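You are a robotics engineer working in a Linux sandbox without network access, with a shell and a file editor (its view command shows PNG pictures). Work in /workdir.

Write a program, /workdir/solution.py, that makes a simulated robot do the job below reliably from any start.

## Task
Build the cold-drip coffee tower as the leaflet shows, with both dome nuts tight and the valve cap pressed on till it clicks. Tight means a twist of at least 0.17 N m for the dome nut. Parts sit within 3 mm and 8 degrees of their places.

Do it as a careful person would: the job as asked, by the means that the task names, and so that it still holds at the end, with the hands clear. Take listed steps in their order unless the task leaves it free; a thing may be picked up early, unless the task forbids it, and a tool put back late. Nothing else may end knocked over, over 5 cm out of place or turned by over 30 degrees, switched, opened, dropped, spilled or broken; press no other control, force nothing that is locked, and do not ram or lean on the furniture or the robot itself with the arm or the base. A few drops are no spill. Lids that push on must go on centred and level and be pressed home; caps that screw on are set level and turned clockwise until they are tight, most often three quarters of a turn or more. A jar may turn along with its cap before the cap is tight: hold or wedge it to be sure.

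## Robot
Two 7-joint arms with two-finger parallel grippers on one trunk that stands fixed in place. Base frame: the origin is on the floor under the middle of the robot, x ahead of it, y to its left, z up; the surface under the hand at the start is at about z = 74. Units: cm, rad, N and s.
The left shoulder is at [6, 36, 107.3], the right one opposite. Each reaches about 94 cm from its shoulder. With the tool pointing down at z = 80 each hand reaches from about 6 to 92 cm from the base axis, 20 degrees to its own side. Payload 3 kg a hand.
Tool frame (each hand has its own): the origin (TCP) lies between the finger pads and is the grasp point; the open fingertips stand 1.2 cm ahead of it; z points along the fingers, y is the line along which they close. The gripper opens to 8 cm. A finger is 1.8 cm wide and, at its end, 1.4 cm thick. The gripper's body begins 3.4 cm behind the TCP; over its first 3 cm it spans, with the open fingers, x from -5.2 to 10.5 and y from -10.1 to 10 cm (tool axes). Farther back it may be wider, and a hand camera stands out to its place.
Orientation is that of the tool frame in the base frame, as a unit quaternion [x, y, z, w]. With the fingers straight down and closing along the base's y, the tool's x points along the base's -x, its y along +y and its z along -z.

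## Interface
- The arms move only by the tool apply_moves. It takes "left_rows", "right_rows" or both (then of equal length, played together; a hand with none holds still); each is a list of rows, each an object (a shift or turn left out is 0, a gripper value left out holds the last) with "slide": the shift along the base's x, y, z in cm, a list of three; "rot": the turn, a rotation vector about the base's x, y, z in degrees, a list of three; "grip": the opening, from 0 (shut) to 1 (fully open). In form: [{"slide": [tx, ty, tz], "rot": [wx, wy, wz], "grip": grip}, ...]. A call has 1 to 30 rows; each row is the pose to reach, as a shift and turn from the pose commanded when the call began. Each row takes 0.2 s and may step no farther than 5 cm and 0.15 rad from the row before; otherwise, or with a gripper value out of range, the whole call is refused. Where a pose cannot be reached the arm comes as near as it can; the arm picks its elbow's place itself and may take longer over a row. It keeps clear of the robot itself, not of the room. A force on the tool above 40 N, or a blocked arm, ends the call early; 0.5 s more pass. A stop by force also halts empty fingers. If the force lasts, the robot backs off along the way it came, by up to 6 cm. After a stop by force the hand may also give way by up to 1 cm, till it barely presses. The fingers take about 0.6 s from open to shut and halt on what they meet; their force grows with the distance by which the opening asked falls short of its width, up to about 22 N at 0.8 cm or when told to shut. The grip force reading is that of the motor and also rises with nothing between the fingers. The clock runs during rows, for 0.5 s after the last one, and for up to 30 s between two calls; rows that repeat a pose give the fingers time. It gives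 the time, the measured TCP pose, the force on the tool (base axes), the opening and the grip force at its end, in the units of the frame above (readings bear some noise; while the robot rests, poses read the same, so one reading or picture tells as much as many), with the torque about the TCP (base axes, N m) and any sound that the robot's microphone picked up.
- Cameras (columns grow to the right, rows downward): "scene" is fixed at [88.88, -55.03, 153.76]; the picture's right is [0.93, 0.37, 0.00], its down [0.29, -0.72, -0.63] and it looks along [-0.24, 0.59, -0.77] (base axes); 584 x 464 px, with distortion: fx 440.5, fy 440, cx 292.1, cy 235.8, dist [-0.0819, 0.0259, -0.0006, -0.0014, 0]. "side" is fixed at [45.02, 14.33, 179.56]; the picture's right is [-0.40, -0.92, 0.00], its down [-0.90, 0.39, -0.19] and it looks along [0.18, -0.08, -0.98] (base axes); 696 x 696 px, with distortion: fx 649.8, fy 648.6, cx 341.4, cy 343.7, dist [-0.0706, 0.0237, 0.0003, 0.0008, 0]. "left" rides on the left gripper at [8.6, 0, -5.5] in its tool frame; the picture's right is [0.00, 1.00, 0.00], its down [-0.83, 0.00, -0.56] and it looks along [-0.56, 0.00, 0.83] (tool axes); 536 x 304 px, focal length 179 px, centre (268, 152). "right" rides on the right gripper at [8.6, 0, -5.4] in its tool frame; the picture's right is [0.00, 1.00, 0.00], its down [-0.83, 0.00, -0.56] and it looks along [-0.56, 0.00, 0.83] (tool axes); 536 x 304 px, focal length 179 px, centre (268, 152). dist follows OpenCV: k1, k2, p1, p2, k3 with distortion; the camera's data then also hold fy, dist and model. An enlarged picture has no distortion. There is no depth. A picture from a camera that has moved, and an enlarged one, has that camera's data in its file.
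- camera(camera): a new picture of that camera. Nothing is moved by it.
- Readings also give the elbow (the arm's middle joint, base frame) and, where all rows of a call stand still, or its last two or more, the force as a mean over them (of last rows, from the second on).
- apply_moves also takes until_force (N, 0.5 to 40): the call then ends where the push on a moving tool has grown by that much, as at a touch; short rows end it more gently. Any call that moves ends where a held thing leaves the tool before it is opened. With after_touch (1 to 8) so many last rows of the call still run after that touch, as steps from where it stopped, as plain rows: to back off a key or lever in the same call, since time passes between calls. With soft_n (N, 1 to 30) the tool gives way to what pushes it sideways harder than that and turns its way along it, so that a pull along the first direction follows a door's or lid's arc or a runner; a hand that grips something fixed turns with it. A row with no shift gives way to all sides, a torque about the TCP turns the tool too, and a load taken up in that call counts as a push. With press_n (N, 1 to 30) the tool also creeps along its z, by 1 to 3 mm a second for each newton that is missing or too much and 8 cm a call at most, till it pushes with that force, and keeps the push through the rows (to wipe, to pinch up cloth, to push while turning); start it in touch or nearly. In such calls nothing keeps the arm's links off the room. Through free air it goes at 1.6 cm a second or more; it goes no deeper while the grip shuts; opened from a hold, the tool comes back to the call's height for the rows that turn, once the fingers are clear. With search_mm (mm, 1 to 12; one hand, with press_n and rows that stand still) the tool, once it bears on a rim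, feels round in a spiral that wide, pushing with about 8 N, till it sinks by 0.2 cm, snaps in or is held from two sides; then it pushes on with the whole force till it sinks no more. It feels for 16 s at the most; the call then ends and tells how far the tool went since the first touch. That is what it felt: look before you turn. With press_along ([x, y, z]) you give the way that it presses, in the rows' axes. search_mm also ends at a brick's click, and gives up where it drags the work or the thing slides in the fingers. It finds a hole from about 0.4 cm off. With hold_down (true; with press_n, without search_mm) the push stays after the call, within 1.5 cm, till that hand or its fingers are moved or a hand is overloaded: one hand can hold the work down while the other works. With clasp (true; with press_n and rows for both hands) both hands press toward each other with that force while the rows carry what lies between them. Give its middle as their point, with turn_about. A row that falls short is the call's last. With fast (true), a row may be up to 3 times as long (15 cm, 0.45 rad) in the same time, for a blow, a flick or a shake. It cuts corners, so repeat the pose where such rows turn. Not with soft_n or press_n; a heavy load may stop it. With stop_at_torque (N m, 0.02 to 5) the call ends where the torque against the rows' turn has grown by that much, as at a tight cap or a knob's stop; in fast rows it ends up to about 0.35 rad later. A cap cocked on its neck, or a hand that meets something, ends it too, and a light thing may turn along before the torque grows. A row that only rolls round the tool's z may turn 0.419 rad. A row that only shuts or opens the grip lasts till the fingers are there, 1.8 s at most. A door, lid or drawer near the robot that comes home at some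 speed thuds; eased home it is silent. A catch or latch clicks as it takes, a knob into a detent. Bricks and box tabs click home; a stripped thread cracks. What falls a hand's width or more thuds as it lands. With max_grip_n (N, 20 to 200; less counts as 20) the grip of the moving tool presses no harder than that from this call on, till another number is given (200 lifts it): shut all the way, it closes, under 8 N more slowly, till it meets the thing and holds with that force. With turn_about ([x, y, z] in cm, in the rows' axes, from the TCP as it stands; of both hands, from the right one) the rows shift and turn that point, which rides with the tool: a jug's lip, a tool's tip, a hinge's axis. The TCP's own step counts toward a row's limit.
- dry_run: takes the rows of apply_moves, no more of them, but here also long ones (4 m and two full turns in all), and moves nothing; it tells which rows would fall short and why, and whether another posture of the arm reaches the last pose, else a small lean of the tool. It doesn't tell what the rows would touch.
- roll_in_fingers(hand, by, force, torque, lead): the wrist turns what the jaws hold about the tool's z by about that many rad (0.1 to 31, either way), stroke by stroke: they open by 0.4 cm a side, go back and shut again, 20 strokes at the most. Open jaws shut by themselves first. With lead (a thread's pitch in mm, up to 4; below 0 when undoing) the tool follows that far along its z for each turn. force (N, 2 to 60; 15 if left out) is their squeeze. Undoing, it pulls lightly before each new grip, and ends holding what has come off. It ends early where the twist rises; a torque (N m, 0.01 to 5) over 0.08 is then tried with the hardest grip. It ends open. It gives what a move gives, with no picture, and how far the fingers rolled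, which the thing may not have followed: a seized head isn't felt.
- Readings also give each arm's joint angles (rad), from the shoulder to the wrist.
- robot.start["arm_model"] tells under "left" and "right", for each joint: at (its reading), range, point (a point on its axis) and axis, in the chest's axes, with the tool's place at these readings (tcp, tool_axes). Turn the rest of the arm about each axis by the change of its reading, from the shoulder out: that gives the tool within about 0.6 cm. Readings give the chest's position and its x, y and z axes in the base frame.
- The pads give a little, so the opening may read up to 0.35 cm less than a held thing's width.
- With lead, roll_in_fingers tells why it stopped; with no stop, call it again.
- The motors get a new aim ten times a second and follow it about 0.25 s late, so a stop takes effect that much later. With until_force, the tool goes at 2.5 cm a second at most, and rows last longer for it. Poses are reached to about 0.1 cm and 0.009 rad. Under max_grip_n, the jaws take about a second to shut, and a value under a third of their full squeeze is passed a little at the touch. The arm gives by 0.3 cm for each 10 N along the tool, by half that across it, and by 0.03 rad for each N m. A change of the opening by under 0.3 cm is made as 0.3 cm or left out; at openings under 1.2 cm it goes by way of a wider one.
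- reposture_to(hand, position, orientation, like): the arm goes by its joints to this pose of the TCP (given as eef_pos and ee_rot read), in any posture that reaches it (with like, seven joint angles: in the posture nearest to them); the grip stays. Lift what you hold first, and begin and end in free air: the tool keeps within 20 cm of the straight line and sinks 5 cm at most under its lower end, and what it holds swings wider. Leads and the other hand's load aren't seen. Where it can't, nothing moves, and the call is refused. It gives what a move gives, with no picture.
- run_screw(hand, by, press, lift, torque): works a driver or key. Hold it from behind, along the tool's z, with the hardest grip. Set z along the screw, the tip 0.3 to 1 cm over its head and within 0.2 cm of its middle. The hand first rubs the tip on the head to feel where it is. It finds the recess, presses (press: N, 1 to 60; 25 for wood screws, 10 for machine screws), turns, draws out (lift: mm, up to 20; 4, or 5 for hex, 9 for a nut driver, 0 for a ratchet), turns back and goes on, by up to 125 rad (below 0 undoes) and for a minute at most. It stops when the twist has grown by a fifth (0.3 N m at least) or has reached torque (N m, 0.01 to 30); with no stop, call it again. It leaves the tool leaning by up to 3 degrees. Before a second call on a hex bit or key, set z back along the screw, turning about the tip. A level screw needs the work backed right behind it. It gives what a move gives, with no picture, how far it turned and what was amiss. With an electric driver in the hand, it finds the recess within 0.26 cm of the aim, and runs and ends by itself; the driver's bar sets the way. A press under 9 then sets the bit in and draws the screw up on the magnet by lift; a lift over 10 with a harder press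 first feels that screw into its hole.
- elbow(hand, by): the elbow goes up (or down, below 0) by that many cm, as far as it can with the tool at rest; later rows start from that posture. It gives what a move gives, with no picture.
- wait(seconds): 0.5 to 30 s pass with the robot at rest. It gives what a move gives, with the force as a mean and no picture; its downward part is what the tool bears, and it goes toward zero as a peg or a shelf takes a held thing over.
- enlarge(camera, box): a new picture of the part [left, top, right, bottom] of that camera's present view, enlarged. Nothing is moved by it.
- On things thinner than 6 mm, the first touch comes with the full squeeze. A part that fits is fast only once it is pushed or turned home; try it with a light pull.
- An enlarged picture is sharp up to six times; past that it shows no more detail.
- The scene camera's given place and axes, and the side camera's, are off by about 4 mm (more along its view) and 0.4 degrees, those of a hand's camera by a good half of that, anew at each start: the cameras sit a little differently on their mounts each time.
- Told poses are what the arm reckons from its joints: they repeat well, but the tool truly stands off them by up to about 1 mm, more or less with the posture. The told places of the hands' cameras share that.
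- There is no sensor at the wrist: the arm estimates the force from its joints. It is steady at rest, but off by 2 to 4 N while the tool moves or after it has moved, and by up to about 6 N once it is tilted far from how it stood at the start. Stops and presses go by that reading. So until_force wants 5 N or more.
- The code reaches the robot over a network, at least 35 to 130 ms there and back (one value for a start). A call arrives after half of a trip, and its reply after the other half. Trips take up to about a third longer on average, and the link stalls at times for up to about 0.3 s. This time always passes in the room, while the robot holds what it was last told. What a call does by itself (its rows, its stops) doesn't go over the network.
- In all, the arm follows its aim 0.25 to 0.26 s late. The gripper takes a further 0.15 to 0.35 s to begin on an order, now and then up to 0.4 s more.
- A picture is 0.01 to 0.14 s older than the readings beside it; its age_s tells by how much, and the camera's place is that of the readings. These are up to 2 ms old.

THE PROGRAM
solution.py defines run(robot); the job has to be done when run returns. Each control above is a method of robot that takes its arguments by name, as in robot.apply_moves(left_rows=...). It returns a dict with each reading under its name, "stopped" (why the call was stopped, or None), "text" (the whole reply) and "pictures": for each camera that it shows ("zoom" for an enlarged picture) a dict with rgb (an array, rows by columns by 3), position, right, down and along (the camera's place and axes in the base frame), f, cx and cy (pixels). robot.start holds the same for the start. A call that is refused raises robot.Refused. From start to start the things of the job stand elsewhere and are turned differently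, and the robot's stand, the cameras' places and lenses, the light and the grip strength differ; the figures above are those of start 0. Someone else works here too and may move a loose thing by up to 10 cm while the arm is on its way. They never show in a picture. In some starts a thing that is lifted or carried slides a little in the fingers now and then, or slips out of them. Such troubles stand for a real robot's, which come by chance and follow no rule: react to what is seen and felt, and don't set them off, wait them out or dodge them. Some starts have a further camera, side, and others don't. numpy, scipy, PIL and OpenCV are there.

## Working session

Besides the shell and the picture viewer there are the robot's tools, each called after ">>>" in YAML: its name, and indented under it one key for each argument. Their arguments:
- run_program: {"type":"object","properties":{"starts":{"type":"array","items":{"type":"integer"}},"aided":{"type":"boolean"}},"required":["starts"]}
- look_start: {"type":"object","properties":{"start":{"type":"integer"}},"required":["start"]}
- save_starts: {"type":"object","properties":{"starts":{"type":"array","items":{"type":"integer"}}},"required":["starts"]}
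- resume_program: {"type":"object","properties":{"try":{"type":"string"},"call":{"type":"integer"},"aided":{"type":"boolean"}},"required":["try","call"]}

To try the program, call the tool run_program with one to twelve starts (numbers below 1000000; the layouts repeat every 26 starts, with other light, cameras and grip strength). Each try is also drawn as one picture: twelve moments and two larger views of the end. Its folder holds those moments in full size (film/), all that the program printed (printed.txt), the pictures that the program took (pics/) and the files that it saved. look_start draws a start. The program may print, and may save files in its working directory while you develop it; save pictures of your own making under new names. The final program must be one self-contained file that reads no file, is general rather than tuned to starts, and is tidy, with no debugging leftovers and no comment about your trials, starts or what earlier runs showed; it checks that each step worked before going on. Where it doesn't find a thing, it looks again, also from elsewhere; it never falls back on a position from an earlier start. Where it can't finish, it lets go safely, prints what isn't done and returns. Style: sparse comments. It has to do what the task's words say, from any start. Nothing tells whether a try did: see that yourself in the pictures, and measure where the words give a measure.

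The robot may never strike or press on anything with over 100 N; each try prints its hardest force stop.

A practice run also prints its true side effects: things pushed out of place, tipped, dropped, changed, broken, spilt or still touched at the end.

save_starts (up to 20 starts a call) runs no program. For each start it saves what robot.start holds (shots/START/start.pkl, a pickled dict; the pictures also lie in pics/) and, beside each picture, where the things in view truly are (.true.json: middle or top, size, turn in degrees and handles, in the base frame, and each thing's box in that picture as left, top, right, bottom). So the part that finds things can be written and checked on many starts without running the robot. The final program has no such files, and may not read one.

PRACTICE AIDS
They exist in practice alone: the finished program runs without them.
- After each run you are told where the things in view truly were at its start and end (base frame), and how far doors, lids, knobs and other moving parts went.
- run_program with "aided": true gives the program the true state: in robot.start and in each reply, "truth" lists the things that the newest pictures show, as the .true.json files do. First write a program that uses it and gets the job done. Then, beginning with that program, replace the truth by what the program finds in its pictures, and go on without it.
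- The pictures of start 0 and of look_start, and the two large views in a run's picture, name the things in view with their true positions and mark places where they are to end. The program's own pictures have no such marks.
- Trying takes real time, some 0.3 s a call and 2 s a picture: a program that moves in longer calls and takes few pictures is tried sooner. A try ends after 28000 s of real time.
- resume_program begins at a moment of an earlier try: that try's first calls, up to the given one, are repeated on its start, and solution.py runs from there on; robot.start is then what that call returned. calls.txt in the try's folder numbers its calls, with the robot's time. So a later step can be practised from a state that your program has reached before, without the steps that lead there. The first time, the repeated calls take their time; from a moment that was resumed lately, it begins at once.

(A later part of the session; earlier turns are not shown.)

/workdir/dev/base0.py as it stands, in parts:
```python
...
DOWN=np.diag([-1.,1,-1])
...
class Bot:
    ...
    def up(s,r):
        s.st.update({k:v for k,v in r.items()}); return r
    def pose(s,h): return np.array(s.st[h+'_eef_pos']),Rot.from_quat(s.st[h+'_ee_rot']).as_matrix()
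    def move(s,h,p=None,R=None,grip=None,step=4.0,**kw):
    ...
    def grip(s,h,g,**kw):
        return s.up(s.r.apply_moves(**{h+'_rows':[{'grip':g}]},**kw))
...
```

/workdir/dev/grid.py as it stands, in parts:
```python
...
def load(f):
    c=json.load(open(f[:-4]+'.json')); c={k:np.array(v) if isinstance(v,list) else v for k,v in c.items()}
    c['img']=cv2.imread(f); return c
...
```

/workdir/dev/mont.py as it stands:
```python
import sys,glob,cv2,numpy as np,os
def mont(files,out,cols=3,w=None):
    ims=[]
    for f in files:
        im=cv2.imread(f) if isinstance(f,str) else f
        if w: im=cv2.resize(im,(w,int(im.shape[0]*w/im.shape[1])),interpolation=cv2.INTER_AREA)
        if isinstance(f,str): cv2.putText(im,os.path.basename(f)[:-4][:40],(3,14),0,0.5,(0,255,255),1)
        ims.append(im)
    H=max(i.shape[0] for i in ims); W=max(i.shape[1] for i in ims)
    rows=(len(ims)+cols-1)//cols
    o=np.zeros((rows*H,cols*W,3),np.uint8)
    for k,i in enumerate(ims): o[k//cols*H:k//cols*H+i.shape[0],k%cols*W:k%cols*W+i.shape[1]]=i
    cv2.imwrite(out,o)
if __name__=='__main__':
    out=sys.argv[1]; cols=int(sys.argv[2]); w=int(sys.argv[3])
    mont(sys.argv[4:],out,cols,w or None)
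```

>>> resume_program:
  try: "007_start2"
  call: 259
  aided: true

```text
start 2: the program ran to its end; ended at 529 s after 98 calls; force stops 0; side effects: none; picture: runs/013_start2/film.png
truly, at the start (base frame, cm): tower base middle [68.0, -3.4, 76.1], turned 8.0 degrees; lower post middle [74.7, -19.5, 81.8], turned -97.0 degrees; upper post middle [73.6, -28.6, 81.1], turned -97.0 degrees; tower shelf middle [48.9, -28.2, 76.0], turned -76.0 degrees; lower post middle [74.1, -24.0, 81.8], turned -97.0 degrees; upper post middle [73.0, -33.1, 81.1], turned -97.0 degrees; tower shelf middle [59.5, -27.3, 76.0], turned -82.0 degrees; coffee flask middle [58.9, 21.9, 77.9], turned -152.0 degrees; flask funnel middle [56.7, 9.0, 74.8], turned -153.0 degrees; brew glass middle [71.0, 36.0, 78.2], turned -16.0 degrees; water tank middle [44.1, 16.4, 78.8], turned 52.0 degrees; filter disc middle [42.5, -13.3, 76.2], turned -153.0 degrees; drip sieve middle [49.9, 26.3, 74.7], turned 80.0 degrees; valve needle middle [72.3, -37.8, 79.8], turned -97.0 degrees; tank lid middle [46.2, 0.5, 74.8], turned -66.0 degrees; dome nut middle [53.4, -13.0, 74.9], turned 112.0 degrees
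truly, at the end (base frame, cm): tower base middle [68.0, -3.4, 76.1], turned 8.0 degrees; lower post middle [74.7, -2.5, 83.7], turned -172.0 degrees; upper post middle [74.7, -2.6, 95.1], turned -172.0 degrees; tower shelf middle [67.9, -3.5, 99.6], turned -172.0 degrees; lower post middle [61.2, -4.3, 83.7], turned -173.0 degrees; upper post middle [61.2, -4.4, 95.1], turned -173.0 degrees; tower shelf middle [67.9, -3.4, 88.4], turned -172.0 degrees; coffee flask middle [68.0, -3.5, 80.2], turned -152.0 degrees; flask funnel middle [68.1, -3.4, 84.1], turned -153.0 degrees; brew glass middle [67.9, -3.3, 90.6], turned -15.0 degrees; water tank middle [44.1, 16.4, 78.8], turned 52.0 degrees; filter disc middle [67.9, -3.2, 91.7], turned -150.0 degrees; drip sieve middle [67.9, -3.3, 94.9], turned 80.0 degrees; valve needle middle [72.3, -37.8, 79.8], turned -97.0 degrees; tank lid middle [46.2, 0.5, 74.8], turned -66.0 degrees; dome nut middle [61.2, -4.4, 101.1], turned 2.0 degrees
   dome (101.1, 46, 0) lower(83.6, 184, 0) tower(99.6, 187, 0) upper(95.1, 187, 0)
turn -10 10 z 101.67 F 9.1 T 0.09 q7 8   dome (101.1, 36, 0) lower(83.6, 184, 0) tower(99.6, 187, 0) upper(95.1, 187, 0)
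turn -10 10 z 101.66 F 9.6 T 0.1 q7 17   dome (101.1, 26, 0) lower(83.6, 184, 0) tower(99.6, 187, 0) upper(95.1, 186, 0)
turn -10 10 z 101.66 F 9.9 T 0.05 q7 26   dome (101.1, 16, 0) lower(83.6, 184, 0) tower(99.6, 186, 0) upper(95.1, 185, 0)
turn -10 10 z 101.65 F 11.0 T 0.25 q7 35   dome (101.1, 7, 1) lower(83.6, 184, 0) tower(99.7, 184, 1) upper(95.1, 183, 1)
turn -10 10 z 101.65 F 9.3 T 0.25 q7 44   dome (101.1, 358, 1) lower(83.7, 184, 0) tower(99.7, 181, 1) upper(95.1, 181, 1)
turn -10 10 z 101.59 F 9.6 T 0.14 q7 54   dome (101.1, 353, 1) lower(83.7, 183, 0) tower(99.7, 179, 1) upper(95.1, 179, 1)
turn -10 10 z 101.57 F 10.3 T 0.23 q7 63   dome (101.1, 353, 1) lower(83.6, 183, 0) tower(99.7, 179, 1) upper(95.1, 178, 1)
turn -10 10 z 101.59 F 9.6 T 0.16 q7 72   dome (101.1, 352, 1) lower(83.7, 183, 1) tower(99.8, 178, 1) upper(95.1, 178, 1)
turn -10 10 z 101.61 F 11.0 T 0.48 q7 81   dome (101.1, 349, 1) lower(83.7, 182, 1) tower(99.8, 175, 1) upper(95.1, 175, 1)
unpress z 101.63 F -0.2 T 0.39 q7 81   dome (101.2, 349, 1) lower(83.7, 182, 2) tower(99.8, 175, 1) upper(95.2, 175, 1)
turn -10  z 101.65 F 1.9 T 0.39 q7 91   dome (101.2, 349, 2) lower(83.7, 182, 2) tower(99.9, 175, 2) upper(95.2, 175, 2)
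turn -10  z 101.68 F 3.4 T 0.36 q7 100   dome (101.2, 350, 2) lower(83.7, 183, 2) tower(99.9, 176, 2) upper(95.2, 175, 2)
turn -10  z 101.91 F -0.6 T 0.05 q7 109 S  dome (101.1, 0, 6) lower(83.7, 187, 5) tower(99.7, 186, 6) upper(95.2, 185, 6)
turn -10  z 101.92 F -0.2 T 0.06 q7 118   dome (101.1, 1, 7) lower(83.7, 187, 4) tower(99.6, 187, 7) upper(95.2, 186, 7)
turn 3  z 101.92 F -0.5 T 0.02 q7 115   dome (101.1, 1, 7) lower(83.7, 187, 4) tower(99.6, 187, 7) upper(95.1, 187, 7)
turn 3  z 101.93 F -1.0 T -0.01 q7 112   dome (101.1, 1, 7) lower(83.7, 187, 4) tower(99.6, 187, 7) upper(95.2, 187, 7)
turn 3  z 101.92 F -1.2 T 0.02 q7 110   dome (101.1, 1, 7) lower(83.7, 187, 4) tower(99.6, 187, 7) upper(95.1, 187, 7)
turn 3  z 101.93 F 0.4 T 0.02 q7 107   dome (101.1, 1, 8) lower(83.7, 187, 4) tower(99.6, 187, 8) upper(95.1, 187, 8)
turn 3  z 101.91 F 2.5 T 0.06 q7 104   dome (101.1, 2, 7) lower(83.7, 187, 4) tower(99.7, 188, 7) upper(95.1, 187, 7)
open z 101.9 F -0.1 T 0.1 q7 104   dome (101.1, 2, 1) lower(83.7, 187, 0) tower(99.6, 188, 1) upper(95.1, 187, 1)
```

```bash
cd /workdir; cat runs/013_start2/printed.txt | cut -c1-200 | head -18
```

```text
turn 250  z 101.89 F -1.0 T 0.02 q7 -134   dome (101.2, 334, 0) lower(83.6, 184, 0) tower(99.6, 187, 0) upper(95.1, 181, 0)
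turn -150  z 101.84 F -0.9 T 0.02 q7 8   dome (101.1, 184, 0) lower(83.6, 184, 0) tower(99.6, 187, 0) upper(95.1, 180, 0)
turn 10  z 101.84 F -0.9 T 0.07 q7 -1   dome (101.1, 194, 0) lower(83.6, 184, 0) tower(99.6, 187, 0) upper(95.1, 188, 0)
turn 140  z 101.88 F -0.6 T 0.07 q7 -134   dome (101.1, 194, 0) lower(83.6, 184, 0) tower(99.6, 187, 0) upper(95.1, 188, 0)
press z 101.97 F 10.6 T 0.08 q7 -134   dome (101.1, 193, 0) lower(83.6, 184, 0) tower(99.6, 187, 0) upper(95.1, 188, 0)
turn -90 10 z 101.84 F 10.5 T 0.03 q7 -48   dome (101.1, 102, 0) lower(83.6, 184, 0) tower(99.6, 187, 0) upper(95.1, 187, 0)
turn -10 10 z 101.82 F 10.6 T -0.08 q7 -39   dome (101.1, 91, 0) lower(83.6, 184, 0) tower(99.6, 187, 0) upper(95.1, 187, 0)
turn -10 10 z 101.79 F 8.8 T 0.08 q7 -30   dome (101.1, 81, 0) lower(83.6, 184, 0) tower(99.6, 187, 0) upper(95.1, 187, 0)
turn -10 10 z 101.67 F 9.4 T -0.07 q7 -21   dome (101.1, 66, 0) lower(83.6, 184, 0) tower(99.6, 187, 0) upper(95.1, 187, 0)
turn -10 10 z 101.66 F 8.6 T 0.05 q7 -11   dome (101.1, 56, 0) lower(83.6, 184, 0) tower(99.6, 187, 0) upper(95.1, 187, 0)
turn -10 10 z 101.67 F 11.8 T 0.02 q7 -2   dome (101.1, 46, 0) lower(83.6, 184, 0) tower(99.6, 187, 0) upper(95.1, 187, 0)
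turn -10 10 z 101.67 F 9.1 T 0.09 q7 8   dome (101.1, 36, 0) lower(83.6, 184, 0) tower(99.6, 187, 0) upper(95.1, 187, 0)
turn -10 10 z 101.66 F 9.6 T 0.1 q7 17   dome (101.1, 26, 0) lower(83.6, 184, 0) tower(99.6, 187, 0) upper(95.1, 186, 0)
turn -10 10 z 101.66 F 9.9 T 0.05 q7 26   dome (101.1, 16, 0) lower(83.6, 184, 0) tower(99.6, 186, 0) upper(95.1, 185, 0)
turn -10 10 z 101.65 F 11.0 T 0.25 q7 35   dome (101.1, 7, 1) lower(83.6, 184, 0) tower(99.7, 184, 1) upper(95.1, 183, 1)
turn -10 10 z 101.65 F 9.3 T 0.25 q7 44   dome (101.1, 358, 1) lower(83.7, 184, 0) tower(99.7, 181, 1) upper(95.1, 181, 1)
turn -10 10 z 101.59 F 9.6 T 0.14 q7 54   dome (101.1, 353, 1) lower(83.7, 183, 0) tower(99.7, 179, 1) upper(95.1, 179, 1)
turn -10 10 z 101.57 F 10.3 T 0.23 q7 63   dome (101.1, 353, 1) lower(83.6, 183, 0) tower(99.7, 179, 1) upper(95.1, 178, 1)
```

```bash
cd /workdir
python3 - <<'E'
import pickle,numpy as np,cv2,glob
f=sorted(glob.glob('runs/013_start2/pics/*side.png'))[-1]
import json
c=json.load(open(f[:-4]+'.json')); im=cv2.imread(f); print(c)
h=cv2.cvtColor(im,cv2.COLOR_BGR2HSV); m=((h[...,1]>200)&(h[...,0]>12)&(h[...,0]<30)).astype(np.uint8)
m=cv2.morphologyEx(m,cv2.MORPH_CLOSE,np.ones((5,5)))
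n,l,st,ce=cv2.connectedComponentsWithStats(m)
K=np.array([[c['f'],0,c['cx']],[0,c.get('fy',c['f']),c['cy']],[0,0,1]])
for s,p in zip(st[1:],ce[1:]):
    if 60<s[4]<400:
        x,y=cv2.undistortPoints(np.array([[p+.5]]),K,np.array(c['dist']))[0,0]; d=np.array(c['along'])+x*np.array(c['right'])+y*np.array(c['down'])
        print(s,(c['position']+d*(75-c['position'][2])/d[2]).round(2))
E
```

```text
{'position': [12.32, 9.76, 209.34], 'right': [-0.2239, -0.9746, 0.0], 'down': [-0.9046, 0.2078, -0.3723], 'along': [0.3628, -0.0834, -0.9281], 'f': 840.1, 'cx': 341.4, 'cy': 343.7, 'fy': 838.6, 'dist': [-0.0706, 0.0237, 0.0003, 0.0008, 0], 'model': 'radial', 'age_s': 0.138}
[580  15  23  12 122] [123.68 -69.33  75.  ]
[558  19  21  11  63] [124.18 -64.46  75.  ]
[344 100  20   9  67] [113.73 -16.79  75.  ]
[248 102  50  13 239] [116.41  -0.25  75.  ]
[315 102  25  10 110] [114.16 -11.26  75.  ]
[513 170  32  92 282] [ 78.51 -40.77  75.  ]
[639 232  34  10 134] [ 72.49 -63.53  75.  ]
[461 284  48   5  67] [ 69.9  -29.47  75.  ]
[344 286  13  22 157] [72.89 -5.83 75.  ]
[212 327  17  14  92] [71.7  17.94 75.  ]
[159 339  17  13  95] [71.58 27.21 75.  ]
[580 355  31  86 115] [ 45.97 -41.94  75.  ]
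[463 356  32  61  92] [ 51.78 -23.19  75.  ]
[178 359  29  10 107] [66.77 23.1  75.  ]
[518 360  23  40  77] [ 50.98 -31.76  75.  ]
[150 367  29   9 111] [66.7  28.75 75.  ]
[573 421  16  16 173] [ 40.95 -37.77  75.  ]
[ 57 424  45  36 105] [55.67 43.02 75.  ]
[ 61 431  19  12  81] [58.79 45.73 75.  ]
[565 448  49  42 387] [ 34.03 -37.42  75.  ]
[505 467  20  11  72] [ 36.53 -24.74  75.  ]
[249 475  11  11  89] [44.61 16.74 75.  ]
[470 486  32  18 167] [ 34.13 -19.42  75.  ]
```

```bash
cd /workdir; tail -2 runs/013_start2/calls.txt; cat > dev/e10.py <<'E'
def run(robot):
    b=Bot(robot)
    def st():
        o={}
        for c in('side','scene'):
            for t in robot.camera(camera=c)['truth']:
                if t['name'] in('upper post','lower post'): o[t['name'][:2]+('F' if t['centre'][0]>68 else 'N')]=(t['centre'][1],int(t['yaw']%360),t['tilt'])
                if t['name']=='tower shelf' and t['centre'][2]>95: o['sh']=(t['centre'][1],int(t['yaw']%360),t['tilt'])
        return ' '.join('%s%s'%kv for kv in sorted(o.items()))
    h='right'
    def rep(r,tag,s=True): print(tag,r[h+'_eef_pos'],'F',r[h+'_wrist_force'],'T',r[h+'_torque'][2],'q7 %.0f'%np.degrees(r[h+'_joint angles'][6]),r[h+'_gripper_width'],'S' if r['stopped'] else '',r.get('heard',''),st() if s else '')
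    def turn(deg,step,s=True,**kw):
        n=int(np.ceil(abs(deg)/step))
        r=b.up(robot.apply_moves(right_rows=[{'rot':[0,0,deg*(i+1)/n]} for i in range(n)],**kw))
        if s is not None: rep(r,'turn %g %s'%(deg,kw.get('press_n','')),s)
        return r
    b.up(robot.wait(seconds=.5))
    b.move(h,b.pose(h)[0]+[0,0,10]); like=[0,0,0,2.2,0,1.0,0]
    b.up(robot.reposture_to(hand=h,position=[41,-37.8,105],orientation=[0,1,0,0],like=like))
    b.move(h,[40.95,-37.77,80],DOWN,grip=.6);b.move(h,[40.95,-37.77,75.6],DOWN,step=1); b.grip(h,0.); b.grip(h,.6); turn(90,20,None); rep(b.grip(h,0.),'grip',False)
    b.move(h,[40.95,-37.77,80],step=1); b.move(h,[45,-30,108]); 
    R=b.pose(h)[1]
    b.move(h,[74.72,-2.52,108],R); b.move(h,[74.72,-2.52,104],R); b.move(h,[74.72,-2.52,104],R)
    rep(b.move(h,[74.72,-2.52,101.6],R,step=.3,until_force=7),'down')
    done=False
    for k in range(12):
        b.grip(h,.45); turn(np.degrees(b.st[h+'_joint angles'][6])*1.05+140,23,None); b.grip(h,0.)
        r=turn(-280,20,False,press_n=8,stop_at_torque=.2)
        if r['stopped']:
            T=[]
            for i in range(12):
                if b.st[h+'_joint angles'][6]>2.6: break
                r=turn(-4,2,press_n=8,hold_down=True); T.append(r[h+'_torque'][2])
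                if len(T)>=3 and np.mean(T[-3:])<.1: break
                if len(T)>=3 and np.mean(T[-3:])>.27: done=True; break
            if done: break
    for i in range(5): turn(3,1)
    rep(b.grip(h,.5),'open'); b.move(h,b.pose(h)[0]+[0,0,5]); print(st())
E
cat dev/base0.py dev/e10.py > solution.py
```

```text
356 529.0 s camera
357 529.1 s camera
```

>>> resume_program:
  try: "013_start2"
  call: 357
  aided: true

```text
start 2: the program ran to its end; ended at 621 s after 108 calls; force stops 1, the hardest at 44 N; side effects: dt shelf0 is still touched; picture: runs/014_start2/film.png
truly, at the start (base frame, cm): tower base middle [68.0, -3.4, 76.1], turned 8.0 degrees; lower post middle [74.7, -19.5, 81.8], turned -97.0 degrees; upper post middle [73.6, -28.6, 81.1], turned -97.0 degrees; tower shelf middle [48.9, -28.2, 76.0], turned -76.0 degrees; lower post middle [74.1, -24.0, 81.8], turned -97.0 degrees; upper post middle [73.0, -33.1, 81.1], turned -97.0 degrees; tower shelf middle [59.5, -27.3, 76.0], turned -82.0 degrees; coffee flask middle [58.9, 21.9, 77.9], turned -152.0 degrees; flask funnel middle [56.7, 9.0, 74.8], turned -153.0 degrees; brew glass middle [71.0, 36.0, 78.2], turned -16.0 degrees; water tank middle [44.1, 16.4, 78.8], turned 52.0 degrees; filter disc middle [42.5, -13.3, 76.2], turned -153.0 degrees; drip sieve middle [49.9, 26.3, 74.7], turned 80.0 degrees; valve needle middle [72.3, -37.8, 79.8], turned -97.0 degrees; tank lid middle [46.2, 0.5, 74.8], turned -66.0 degrees; dome nut middle [53.4, -13.0, 74.9], turned 112.0 degrees
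truly, at the end (base frame, cm): tower base middle [81.9, -1.3, 76.1], turned 114.0 degrees; lower post middle [79.2, 5.0, 83.7], turned -66.0 degrees; upper post middle [74.4, 12.6, 96.3], turned -145.0 degrees; tower shelf middle [72.0, 5.2, 93.5], turned -146.0 degrees; lower post middle [84.6, -7.5, 83.7], turned -66.0 degrees; upper post middle [64.7, 5.7, 90.0], turned -146.0 degrees; tower shelf middle [81.9, -1.3, 88.4], turned -66.0 degrees; coffee flask middle [81.8, -1.3, 80.2], turned -44.0 degrees; flask funnel middle [81.8, -1.3, 84.1], turned -43.0 degrees; brew glass middle [81.8, -1.2, 90.6], turned 97.0 degrees; water tank middle [44.1, 16.4, 78.8], turned 52.0 degrees; filter disc middle [81.8, -1.2, 91.8], turned -34.0 degrees; drip sieve middle [81.8, -1.2, 95.0], turned -166.0 degrees; valve needle middle [72.3, -37.8, 79.8], turned -97.0 degrees; tank lid middle [46.2, 0.5, 74.8], turned -66.0 degrees; dome nut middle [67.9, 0.6, 90.2], turned 33.0 degrees
.6, 195, 16) upN(-1.5, 198, 14)
turn -4 8 [71.42, 4.2, 101.9] F [5.4, -1.7, 3.0] T 0.14 q7 120 2.47   loF(0.5, 197, 12) loN(-3.3, 197, 12) sh(1.7, 198, 14) upF(2.6, 195, 16) upN(-1.5, 198, 14)
turn -4 8 [71.42, 4.2, 101.9] F [5.5, -1.5, 3.2] T 0.15 q7 120 2.47   loF(0.5, 197, 12) loN(-3.3, 197, 12) sh(1.7, 198, 14) upF(2.6, 195, 16) upN(-1.5, 198, 14)
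turn -4 8 [71.41, 4.21, 101.9] F [5.5, -1.5, 3.3] T 0.14 q7 120 2.47   loF(0.5, 197, 12) loN(-3.3, 197, 12) sh(1.7, 198, 14) upF(2.6, 195, 16) upN(-1.4, 198, 14)
turn -4 8 [71.41, 4.21, 101.91] F [5.0, -1.5, 3.2] T 0.14 q7 120 2.47   loF(0.5, 197, 12) loN(-3.3, 197, 12) sh(1.7, 198, 14) upF(2.6, 195, 16) upN(-1.4, 198, 14)
turn -280 8 [71.4, 4.34, 101.38] F [4.5, 2.2, 8.6] T 0.11 q7 120 0.0   
turn -280 8 [71.39, 4.15, 99.81] F [0.0, -2.0, -3.1] T 0.08 q7 -54 0.0 S  
turn -4 8 [71.31, 4.11, 98.86] F [-0.7, -1.7, -3.9] T 0.02 q7 -50 0.0   loF(-7.5, 294, 1) sh(3.9, 251, 84) upF(11.4, 250, 83) upN(-0.7, 251, 84)
turn -4 8 [71.51, 3.92, 97.51] F [0.5, -0.8, -3.0] T 0.11 q7 -47 0.0   loF(-7.5, 294, 0) sh(3.8, 247, 84) upF(11.4, 246, 83) upN(-0.5, 247, 84)
turn -4 8 [71.47, 3.83, 96.19] F [0.3, -2.1, -3.3] T 0.05 q7 -43 0.0   loF(-7.5, 294, 0) sh(3.7, 243, 84) upF(11.4, 242, 82) upN(-0.1, 243, 84)
turn -280 8 [71.62, 3.67, 91.53] F [0.4, -0.5, -3.7] T 0.11 q7 16 0.0 S  
turn -4 8 [71.63, 3.79, 90.96] F [-0.5, 2.0, 2.7] T 0.41 q7 19 0.0   loF(-8.2, 294, 7) upF(10.7, 196, 88) upN(6.2, 198, 95)
turn -4 8 [71.53, 3.89, 90.59] F [-1.3, 3.9, 3.2] T 0.47 q7 22 0.0   loF(-8.3, 294, 9) upF(10.4, 195, 89) upN(6.7, 194, 94)
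turn -4 8 [71.47, 3.97, 90.08] F [-1.5, 4.2, 3.9] T 0.54 q7 26 0.0   loF(-8.5, 294, 10) upF(10.2, 192, 90) upN(7.4, 190, 94)
turn 3  [71.45, 3.77, 89.84] F [-2.7, 2.8, 1.8] T 0.36 q7 23 0.0   loF(-8.5, 294, 10) upF(10.2, 193, 89) upN(6.9, 192, 94)
turn 3  [71.45, 3.7, 89.78] F [-2.0, 0.9, 1.0] T 0.23 q7 21 0.0   loF(-8.4, 294, 9) upF(10.3, 195, 89) upN(6.5, 195, 94)
turn 3  [71.41, 3.61, 89.57] F [-1.1, -0.4, -0.3] T 0.17 q7 18 0.0   loF(-8.3, 294, 8) upF(10.4, 197, 89) upN(6.1, 197, 94)
turn 3  [71.42, 3.54, 89.62] F [0.6, -0.9, -1.2] T 0.07 q7 15 0.0   loF(-8.1, 294, 6) upF(10.5, 201, 90) upN(5.7, 200, 94)
turn 3  [71.45, 3.56, 89.62] F [-0.9, -0.1, -0.9] T -0.01 q7 13 0.0   loF(-8.0, 294, 5) upF(10.8, 204, 90) upN(5.3, 203, 93)
open [71.45, 3.54, 89.65] F [-0.3, -1.2, -3.3] T -0.03 q7 13 3.99   loF(-7.5, 294, 0) upF(12.6, 216, 82) upN(5.6, 215, 86)
loF(-7.5, 294, 0) upF(12.6, 215, 83) upN(5.7, 214, 88)
```

```bash
cd /workdir; cat runs/014_start2/printed.txt | cut -c1-230 | head -40
```

```text
grip [40.94, -37.8, 75.57] F [0.0, -1.2, -1.4] T -0.01 q7 -63 2.43   
STOP stopped in row 8 (right hand): the force on the tool changed by as much as was asked; the commanded pose now lies on the row's line, as far along as the tool got
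down [74.72, -2.63, 102.41] F [1.1, -1.3, -0.5] T 0.0 q7 -52 2.43 S  loF(-2.5, 188, 0) loN(-4.3, 187, 0) sh(-3.5, 188, 0) upF(-2.6, 188, 0) upN(-4.4, 187, 0)
turn -280 8 [71.42, 4.15, 101.84] F [6.2, -0.5, 2.6] T 0.14 q7 120 2.47 S  
turn -4 8 [71.45, 4.16, 101.85] F [6.1, -2.0, 2.6] T 0.15 q7 120 2.47   loF(0.5, 197, 12) loN(-3.4, 197, 12) sh(1.6, 199, 13) upF(2.6, 195, 16) upN(-1.5, 198, 13)
turn -4 8 [71.44, 4.17, 101.86] F [6.1, -1.7, 2.7] T 0.13 q7 120 2.47   loF(0.5, 197, 12) loN(-3.4, 197, 12) sh(1.6, 199, 13) upF(2.6, 195, 16) upN(-1.5, 198, 13)
turn -4 8 [71.44, 4.18, 101.87] F [5.7, -1.8, 2.8] T 0.14 q7 120 2.47   loF(0.5, 197, 12) loN(-3.4, 197, 12) sh(1.6, 199, 13) upF(2.6, 195, 16) upN(-1.5, 198, 13)
turn -4 8 [71.43, 4.18, 101.88] F [5.6, -1.8, 2.8] T 0.15 q7 120 2.47   loF(0.5, 197, 12) loN(-3.3, 197, 12) sh(1.6, 198, 13) upF(2.6, 195, 16) upN(-1.5, 198, 13)
turn -4 8 [71.43, 4.19, 101.88] F [5.7, -1.9, 2.9] T 0.13 q7 120 2.47   loF(0.5, 197, 12) loN(-3.3, 197, 12) sh(1.7, 198, 13) upF(2.6, 195, 16) upN(-1.5, 198, 13)
turn -4 8 [71.43, 4.19, 101.89] F [5.6, -1.8, 2.9] T 0.14 q7 120 2.47   loF(0.5, 197, 12) loN(-3.3, 197, 12) sh(1.7, 198, 13) upF(2.6, 195, 16) upN(-1.5, 198, 13)
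turn -4 8 [71.43, 4.19, 101.89] F [5.3, -1.8, 3.1] T 0.13 q7 120 2.47   loF(0.5, 197, 12) loN(-3.3, 197, 12) sh(1.7, 198, 13) upF(2.6, 195, 16) upN(-1.5, 198, 13)
turn -4 8 [71.42, 4.2, 101.89] F [5.4, -1.6, 3.1] T 0.14 q7 120 2.47   loF(0.5, 197, 12) loN(-3.3, 197, 12) sh(1.7, 198, 14) upF(2.6, 195, 16) upN(-1.5, 198, 14)
turn -4 8 [71.42, 4.2, 101.9] F [5.4, -1.7, 3.0] T 0.14 q7 120 2.47   loF(0.5, 197, 12) loN(-3.3, 197, 12) sh(1.7, 198, 14) upF(2.6, 195, 16) upN(-1.5, 198, 14)
turn -4 8 [71.42, 4.2, 101.9] F [5.5, -1.5, 3.2] T 0.15 q7 120 2.47   loF(0.5, 197, 12) loN(-3.3, 197, 12) sh(1.7, 198, 14) upF(2.6, 195, 16) upN(-1.5, 198, 14)
turn -4 8 [71.41, 4.21, 101.9] F [5.5, -1.5, 3.3] T 0.14 q7 120 2.47   loF(0.5, 197, 12) loN(-3.3, 197, 12) sh(1.7, 198, 14) upF(2.6, 195, 16) upN(-1.4, 198, 14)
turn -4 8 [71.41, 4.21, 101.91] F [5.0, -1.5, 3.2] T 0.14 q7 120 2.47   loF(0.5, 197, 12) loN(-3.3, 197, 12) sh(1.7, 198, 14) upF(2.6, 195, 16) upN(-1.4, 198, 14)
turn -280 8 [71.4, 4.34, 101.38] F [4.5, 2.2, 8.6] T 0.11 q7 120 0.0   
turn -280 8 [71.39, 4.15, 99.81] F [0.0, -2.0, -3.1] T 0.08 q7 -54 0.0 S  
turn -4 8 [71.31, 4.11, 98.86] F [-0.7, -1.7, -3.9] T 0.02 q7 -50 0.0   loF(-7.5, 294, 1) sh(3.9, 251, 84) upF(11.4, 250, 83) upN(-0.7, 251, 84)
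turn -4 8 [71.51, 3.92, 97.51] F [0.5, -0.8, -3.0] T 0.11 q7 -47 0.0   loF(-7.5, 294, 0) sh(3.8, 247, 84) upF(11.4, 246, 83) upN(-0.5, 247, 84)
turn -4 8 [71.47, 3.83, 96.19] F [0.3, -2.1, -3.3] T 0.05 q7 -43 0.0   loF(-7.5, 294, 0) sh(3.7, 243, 84) upF(11.4, 242, 82) upN(-0.1, 243, 84)
turn -280 8 [71.62, 3.67, 91.53] F [0.4, -0.5, -3.7] T 0.11 q7 16 0.0 S  
turn -4 8 [71.63, 3.79, 90.96] F [-0.5, 2.0, 2.7] T 0.41 q7 19 0.0   loF(-8.2, 294, 7) upF(10.7, 196, 88) upN(6.2, 198, 95)
turn -4 8 [71.53, 3.89, 90.59] F [-1.3, 3.9, 3.2] T 0.47 q7 22 0.0   loF(-8.3, 294, 9) upF(10.4, 195, 89) upN(6.7, 194, 94)
turn -4 8 [71.47, 3.97, 90.08] F [-1.5, 4.2, 3.9] T 0.54 q7 26 0.0   loF(-8.5, 294, 10) upF(10.2, 192, 90) upN(7.4, 190, 94)
turn 3  [71.45, 3.77, 89.84] F [-2.7, 2.8, 1.8] T 0.36 q7 23 0.0   loF(-8.5, 294, 10) upF(10.2, 193, 89) upN(6.9, 192, 94)
turn 3  [71.45, 3.7, 89.78] F [-2.0, 0.9, 1.0] T 0.23 q7 21 0.0   loF(-8.4, 294, 9) upF(10.3, 195, 89) upN(6.5, 195, 94)
turn 3  [71.41, 3.61, 89.57] F [-1.1, -0.4, -0.3] T 0.17 q7 18 0.0   loF(-8.3, 294, 8) upF(10.4, 197, 89) upN(6.1, 197, 94)
turn 3  [71.42, 3.54, 89.62] F [0.6, -0.9, -1.2] T 0.07 q7 15 0.0   loF(-8.1, 294, 6) upF(10.5, 201, 90) upN(5.7, 200, 94)
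turn 3  [71.45, 3.56, 89.62] F [-0.9, -0.1, -0.9] T -0.01 q7 13 0.0   loF(-8.0, 294, 5) upF(10.8, 204, 90) upN(5.3, 203, 93)
open [71.45, 3.54, 89.65] F [-0.3, -1.2, -3.3] T -0.03 q7 13 3.99   loF(-7.5, 294, 0) upF(12.6, 216, 82) upN(5.6, 215, 86)
loF(-7.5, 294, 0) upF(12.6, 215, 83) upN(5.7, 214, 88)
```

```bash
cd /workdir; python3 - <<'E'
import pickle
s=pickle.load(open('shots/2/start.pkl','rb'))
for h in('left','right'): print(h,s['arm_model'][h])
E
sed -n 358,384p runs/014_start2/calls.txt | tr '\n' ';'; ls runs/014_start2/film; python3 dev/mont.py v/a.png 3 0 $(ls runs/014_start2/pics/*scene.png | tail -n +1 | awk 'NR>=0' | tail -26 | head -3)
```

```text
left {'at': [0.12514, 0.20909, 0.09111, 1.88199, -0.02217, 1.05313, 0.2255], 'range': [[-2.86234, 2.86234], [-1.72788, 1.72788], [-2.86234, 2.86234], [0.10472, 3.03687], [-2.86234, 2.86234], [-0.57596, 3.12414], [-3.64774, 2.07694]], 'point': [[6.0, 36.0, 0.0], [6.0, 36.0, 0.0], [12.51, 35.18, 30.91], [20.39, 33.43, 29.21], [56.91, 25.25, 17.31], [56.91, 25.25, 17.31], [65.47, 23.29, 6.59]], 'axis': [[0.0, 0.0, -1.0], [0.1249, 0.9922, 0.0], [-0.2059, 0.0259, -0.9782], [0.2126, 0.9769, -0.0189], [-0.8462, 0.1938, 0.4963], [0.2234, 0.9747, 0.0003], [0.0016, -0.0007, 1.0]], 'slides': [False, False, False, False, False, False, False], 'tcp': [65.46, 23.3, -3.41], 'tool_axes': [[-1.0, -0.0001, 0.0016], [-0.0001, 1.0, 0.0007], [-0.0016, 0.0007, -1.0]]}
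right {'at': [-0.0274, -0.11537, 0.01571, 2.24833, 0.00227, 1.00636, -0.01257], 'range': [[-2.86234, 2.86234], [-1.72788, 1.72788], [-2.86234, 2.86234], [0.10472, 3.03687], [-2.86234, 2.86234], [-0.57596, 3.12414], [-3.64774, 2.07694]], 'point': [[6.0, -36.0, 0.0], [6.0, -36.0, 0.0], [2.37, -35.9, 31.39], [10.56, -36.0, 32.34], [47.44, -36.45, 18.85], [47.44, -36.45, 18.85], [56.27, -36.57, 8.17]], 'axis': [[0.0, 0.0, 1.0], [0.0273, 0.9996, 0.0], [-0.115, 0.0031, 0.9934], [0.0118, 0.9999, -0.0018], [0.846, -0.0109, -0.5331], [0.013, 0.9999, 0.0002], [0.0021, 0.0002, -1.0]], 'slides': [False, False, False, False, False, False, False], 'tcp': [56.29, -36.56, -1.83], 'tool_axes': [[-1.0, 0.0004, -0.0021], [0.0004, 1.0, 0.0002], [0.0021, 0.0002, -1.0]]}
358 530.2 s wait;359 531.4 s apply_moves;360 536.6 s reposture_to;361 538.5 s apply_moves;362 540.1 s apply_moves;363 542.0 s apply_moves;364 543.2 s apply_moves;365 544.7 s apply_moves;366 546.4 s apply_moves;367 548.0 s apply_moves;368 550.2 s apply_moves;369 553.0 s apply_moves;370 554.0 s apply_moves;371 554.8 s apply_moves;372 557.0 s apply_moves;373 557.1 s camera;374 557.2 s camera;375 558.4 s apply_moves;376 559.8 s apply_moves;377 560.9 s apply_moves;378 565.0 s apply_moves;379 565.8 s apply_moves;380 565.9 s camera;381 566.0 s camera;382 566.8 s apply_moves;383 566.8 s camera;384 566.9 s camera;00_469s.png
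01_529s.png
02_566s.png
03_568s.png
04_571s.png
05_573s.png
06_576s.png
07_600s.png
08_611s.png
09_613s.png
10_618s.png
11_621s.png
```

View /workdir/v/a.png

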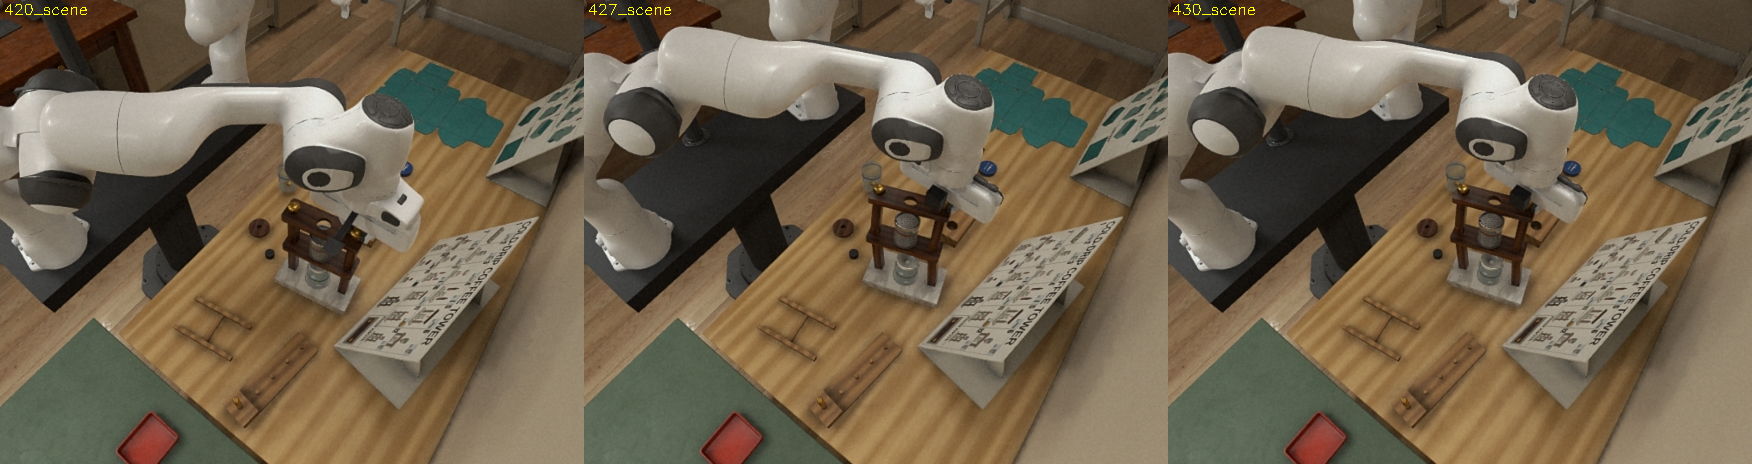

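```bash
cd /workdir; sed -i "s/\*1.05+140,23/*1.05+180,23/; s/turn(-280,20,False/turn(-260,20,False/; s/\[6\]>2.6/[6]>1.85/" dev/e10.py
cat dev/base0.py dev/e10.py > solution.py
```

```text
(no output)
```

>>> resume_program:
  try: "013_start2"
  call: 357
  aided: true

```text
start 2: the program ran to its end; ended at 640 s after 142 calls; force stops 0; side effects: none; picture: runs/015_start2/film.png
truly, at the start (base frame, cm): tower base middle [68.0, -3.4, 76.1], turned 8.0 degrees; lower post middle [74.7, -19.5, 81.8], turned -97.0 degrees; upper post middle [73.6, -28.6, 81.1], turned -97.0 degrees; tower shelf middle [48.9, -28.2, 76.0], turned -76.0 degrees; lower post middle [74.1, -24.0, 81.8], turned -97.0 degrees; upper post middle [73.0, -33.1, 81.1], turned -97.0 degrees; tower shelf middle [59.5, -27.3, 76.0], turned -82.0 degrees; coffee flask middle [58.9, 21.9, 77.9], turned -152.0 degrees; flask funnel middle [56.7, 9.0, 74.8], turned -153.0 degrees; brew glass middle [71.0, 36.0, 78.2], turned -16.0 degrees; water tank middle [44.1, 16.4, 78.8], turned 52.0 degrees; filter disc middle [42.5, -13.3, 76.2], turned -153.0 degrees; drip sieve middle [49.9, 26.3, 74.7], turned 80.0 degrees; valve needle middle [72.3, -37.8, 79.8], turned -97.0 degrees; tank lid middle [46.2, 0.5, 74.8], turned -66.0 degrees; dome nut middle [53.4, -13.0, 74.9], turned 112.0 degrees
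truly, at the end (base frame, cm): tower base middle [68.9, -5.1, 76.1], turned -6.0 degrees; lower post middle [75.1, -6.3, 84.0], turned 174.0 degrees; upper post middle [74.1, -9.2, 95.8], turned 175.0 degrees; tower shelf middle [67.1, -10.3, 99.9], turned 174.0 degrees; lower post middle [61.5, -5.4, 84.0], turned 174.0 degrees; upper post middle [60.6, -8.1, 95.4], turned 174.0 degrees; tower shelf middle [67.9, -6.4, 88.8], turned 177.0 degrees; coffee flask middle [69.0, -14.4, 76.8], turned 167.0 degrees; flask funnel middle [69.9, -25.9, 75.6], turned -23.0 degrees; brew glass middle [67.8, -6.8, 90.9], turned -23.0 degrees; water tank middle [44.1, 16.4, 78.8], turned 52.0 degrees; filter disc middle [67.8, -7.1, 92.1], turned -159.0 degrees; drip sieve middle [67.7, -7.5, 95.2], turned 66.0 degrees; valve needle middle [72.3, -37.8, 79.8], turned -97.0 degrees; tank lid middle [46.2, 0.5, 74.8], turned -66.0 degrees; dome nut middle [60.3, -10.0, 101.1], turned -11.0 degrees
, 187, 17) upN(-7.3, 182, 10)
turn -4 8 [75.09, -2.46, 97.25] F [6.8, 0.5, 8.1] T 0.25 q7 1 0.0   loF(-3.6, 186, 12) loN(-5.4, 186, 12) sh(-7.9, 183, 11) upF(-6.2, 187, 17) upN(-7.4, 183, 11)
turn -4 8 [75.11, -2.42, 97.3] F [5.4, 0.6, 8.3] T 0.08 q7 5 0.0   loF(-3.6, 187, 12) loN(-5.4, 186, 12) sh(-7.8, 184, 11) upF(-6.2, 188, 16) upN(-7.4, 183, 11)
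turn -4 8 [75.11, -2.47, 97.31] F [6.1, 1.7, 8.6] T 0.19 q7 8 0.0   loF(-3.6, 186, 12) loN(-5.4, 186, 13) sh(-7.9, 184, 11) upF(-6.2, 188, 16) upN(-7.5, 184, 11)
turn -4 8 [75.15, -2.48, 97.33] F [5.5, 1.3, 9.3] T 0.23 q7 12 0.0   loF(-3.6, 186, 13) loN(-5.4, 186, 13) sh(-7.9, 184, 11) upF(-6.2, 188, 16) upN(-7.6, 184, 11)
turn -260 8 [75.11, -2.44, 96.85] F [0.2, -1.2, -0.6] T -0.05 q7 -168 0.0 S  
turn -4 8 [75.1, -2.43, 96.16] F [1.7, -1.3, -0.6] T 0.2 q7 -164 0.0   loF(-6.4, 174, 8) loN(-5.4, 174, 10) sh(-9.9, 173, 17) upF(-9.0, 175, 21) upN(-7.8, 173, 17)
turn -4 8 [75.13, -2.49, 95.21] F [3.4, -1.8, 1.4] T 0.2 q7 -160 0.0   loF(-6.4, 174, 9) loN(-5.4, 173, 12) sh(-10.2, 173, 18) upF(-9.3, 175, 22) upN(-8.0, 173, 18)
turn -4 8 [75.12, -2.47, 94.6] F [1.9, -2.0, 0.9] T 0.34 q7 -156 0.0   loF(-6.5, 174, 11) loN(-5.4, 173, 13) sh(-10.4, 173, 19) upF(-9.4, 175, 23) upN(-8.1, 173, 19)
turn -4 8 [75.17, -2.53, 93.96] F [4.6, -1.6, 1.2] T 0.44 q7 -152 0.0   loF(-6.6, 174, 12) loN(-5.5, 173, 14) sh(-10.6, 173, 20) upF(-9.6, 175, 23) upN(-8.3, 173, 20)
turn 3  [75.12, -2.51, 93.62] F [1.3, -2.0, 0.2] T 0.16 q7 -155 0.0   loF(-6.6, 174, 11) loN(-5.5, 173, 13) sh(-10.7, 173, 21) upF(-9.6, 175, 24) upN(-8.4, 173, 21)
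turn 3  [75.1, -2.43, 93.54] F [1.8, -2.0, -0.6] T 0.11 q7 -157 0.0   loF(-6.5, 174, 10) loN(-5.5, 173, 12) sh(-10.6, 173, 20) upF(-9.6, 175, 24) upN(-8.3, 173, 20)
turn 3  [75.05, -2.45, 93.52] F [2.4, -1.2, -1.7] T 0.09 q7 -160 0.0   loF(-6.5, 174, 9) loN(-5.5, 174, 12) sh(-10.6, 173, 20) upF(-9.5, 175, 24) upN(-8.3, 173, 20)
turn 3  [75.07, -2.45, 93.54] F [1.1, -1.9, -0.6] T 0.04 q7 -163 0.0   loF(-6.4, 174, 8) loN(-5.4, 174, 11) sh(-10.4, 173, 19) upF(-9.4, 175, 24) upN(-8.2, 173, 19)
turn 3  [75.1, -2.51, 93.54] F [0.6, -2.6, -0.7] T -0.01 q7 -166 0.0   loF(-6.4, 174, 7) loN(-5.4, 174, 10) sh(-10.3, 173, 18) upF(-9.3, 175, 24) upN(-8.1, 173, 18)
open [75.1, -2.51, 93.53] F [0.8, -2.6, -0.7] T -0.01 q7 -166 3.99   loF(-6.4, 174, 7) loN(-5.4, 174, 10) sh(-10.3, 173, 19) upF(-9.3, 175, 24) upN(-8.1, 173, 19)
loF(-6.3, 174, 7) loN(-5.4, 174, 10) sh(-10.3, 174, 19) upF(-9.2, 175, 24) upN(-8.1, 174, 19)
```

```bash
cd /workdir; cat runs/015_start2/printed.txt | cut -c1-230 | head -24
```

```text
grip [40.94, -37.8, 75.57] F [0.0, -1.2, -1.4] T -0.01 q7 -63 2.43   
STOP stopped in row 8 (right hand): the force on the tool changed by as much as was asked; the commanded pose now lies on the row's line, as far along as the tool got
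down [74.72, -2.63, 102.41] F [1.1, -1.3, -0.5] T 0.0 q7 -52 2.43 S  loF(-2.5, 188, 0) loN(-4.3, 187, 0) sh(-3.5, 188, 0) upF(-2.6, 188, 0) upN(-4.4, 187, 0)
turn -260 8 [74.74, -2.62, 102.3] F [1.8, -1.1, 7.0] T 0.06 q7 75 2.43   
turn -260 8 [74.78, -2.59, 101.55] F [1.3, -3.2, 7.8] T 0.06 q7 74 2.39   
turn -260 8 [74.81, -2.5, 101.7] F [1.0, -1.3, -0.2] T 0.0 q7 -27 0.0 S  
turn -4 8 [74.88, -2.46, 101.64] F [1.7, -0.7, 8.5] T 0.11 q7 -23 0.0   loF(-3.0, 187, 5) loN(-4.4, 184, 1) sh(-4.6, 179, 0) upF(-4.2, 183, 6) upN(-4.5, 179, 0)
turn -4 8 [74.88, -2.49, 101.63] F [3.0, -0.4, 9.8] T 0.18 q7 -19 0.0   loF(-3.1, 187, 5) loN(-4.3, 183, 1) sh(-4.4, 178, 0) upF(-4.2, 182, 6) upN(-4.3, 178, 0)
turn -4 8 [74.86, -2.54, 101.66] F [5.0, 1.0, 7.3] T 0.16 q7 -16 0.0   loF(-3.1, 187, 5) loN(-4.3, 183, 2) sh(-4.5, 178, 0) upF(-4.3, 182, 7) upN(-4.3, 177, 0)
turn -4 8 [74.91, -2.57, 101.67] F [3.9, 0.4, 9.3] T 0.12 q7 -12 0.0   loF(-3.1, 187, 6) loN(-4.3, 183, 2) sh(-4.6, 178, 0) upF(-4.3, 182, 7) upN(-4.3, 177, 0)
turn -4 8 [74.88, -2.49, 101.67] F [4.7, -0.2, 8.3] T 0.24 q7 -8 0.0   loF(-3.1, 186, 6) loN(-4.3, 183, 3) sh(-4.5, 178, 0) upF(-4.3, 182, 7) upN(-4.3, 177, 0)
turn -4 8 [74.91, -2.44, 101.69] F [5.7, -0.3, 7.6] T 0.15 q7 -4 0.0   loF(-3.1, 186, 6) loN(-4.3, 183, 3) sh(-4.6, 178, 0) upF(-4.3, 182, 7) upN(-4.4, 178, 0)
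turn -4 8 [74.94, -2.48, 101.7] F [4.9, -0.2, 8.2] T 0.24 q7 -1 0.0   loF(-3.1, 186, 6) loN(-4.3, 183, 3) sh(-4.6, 178, 0) upF(-4.3, 182, 7) upN(-4.3, 177, 0)
turn -4 8 [74.95, -2.51, 101.73] F [4.4, 0.0, 7.7] T 0.31 q7 3 0.0   loF(-3.1, 186, 6) loN(-4.3, 183, 3) sh(-4.6, 178, 0) upF(-4.3, 182, 7) upN(-4.4, 178, 0)
turn -4 8 [74.98, -2.51, 101.74] F [4.0, -0.1, 10.6] T 0.2 q7 7 0.0   loF(-3.1, 186, 6) loN(-4.3, 183, 3) sh(-4.6, 178, 0) upF(-4.3, 182, 7) upN(-4.4, 177, 0)
turn -4 8 [75.0, -2.52, 101.74] F [4.7, -0.1, 9.3] T 0.16 q7 11 0.0   loF(-3.1, 186, 6) loN(-4.4, 184, 3) sh(-4.7, 178, 0) upF(-4.3, 182, 8) upN(-4.5, 178, 0)
turn -4 8 [74.94, -2.46, 101.75] F [6.0, 0.1, 9.2] T 0.21 q7 15 0.0   loF(-3.0, 186, 6) loN(-4.4, 184, 4) sh(-4.7, 179, 0) upF(-4.3, 182, 8) upN(-4.6, 178, 0)
turn -4 8 [74.9, -2.47, 101.76] F [3.9, 1.4, 8.2] T 0.13 q7 19 0.0   loF(-3.0, 187, 6) loN(-4.5, 184, 4) sh(-4.9, 180, 1) upF(-4.3, 183, 8) upN(-4.8, 179, 1)
turn -260 8 [74.95, -2.44, 97.24] F [1.2, -0.6, 0.8] T 0.05 q7 -33 0.0 S  
turn -4 8 [75.05, -2.45, 97.18] F [2.5, -1.0, 7.4] T 0.19 q7 -29 0.0   loF(-3.5, 187, 9) loN(-5.2, 187, 9) sh(-7.5, 183, 9) upF(-5.9, 187, 16) upN(-7.1, 182, 9)
turn -4 8 [75.04, -2.46, 97.16] F [4.8, 1.0, 8.1] T 0.17 q7 -26 0.0   loF(-3.5, 187, 10) loN(-5.3, 187, 9) sh(-7.5, 182, 9) upF(-6.0, 187, 16) upN(-7.1, 182, 9)
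turn -4 8 [75.08, -2.45, 97.17] F [4.7, 0.0, 9.8] T 0.12 q7 -22 0.0   loF(-3.5, 187, 10) loN(-5.3, 187, 9) sh(-7.5, 182, 9) upF(-6.0, 187, 16) upN(-7.1, 182, 9)
turn -4 8 [75.04, -2.47, 97.22] F [4.8, 1.3, 7.4] T 0.23 q7 -18 0.0   loF(-3.5, 187, 10) loN(-5.2, 186, 10) sh(-7.6, 182, 10) upF(-6.1, 187, 16) upN(-7.1, 182, 10)
turn -4 8 [75.08, -2.44, 97.21] F [4.4, 1.9, 8.0] T 0.12 q7 -14 0.0   loF(-3.5, 187, 10) loN(-5.2, 186, 10) sh(-7.6, 182, 10) upF(-6.1, 187, 16) upN(-7.1, 182, 10)
```

```bash
cd /workdir
cat dev/base0.py dev/e6.py > solution.py
```

```text
(no output)
```

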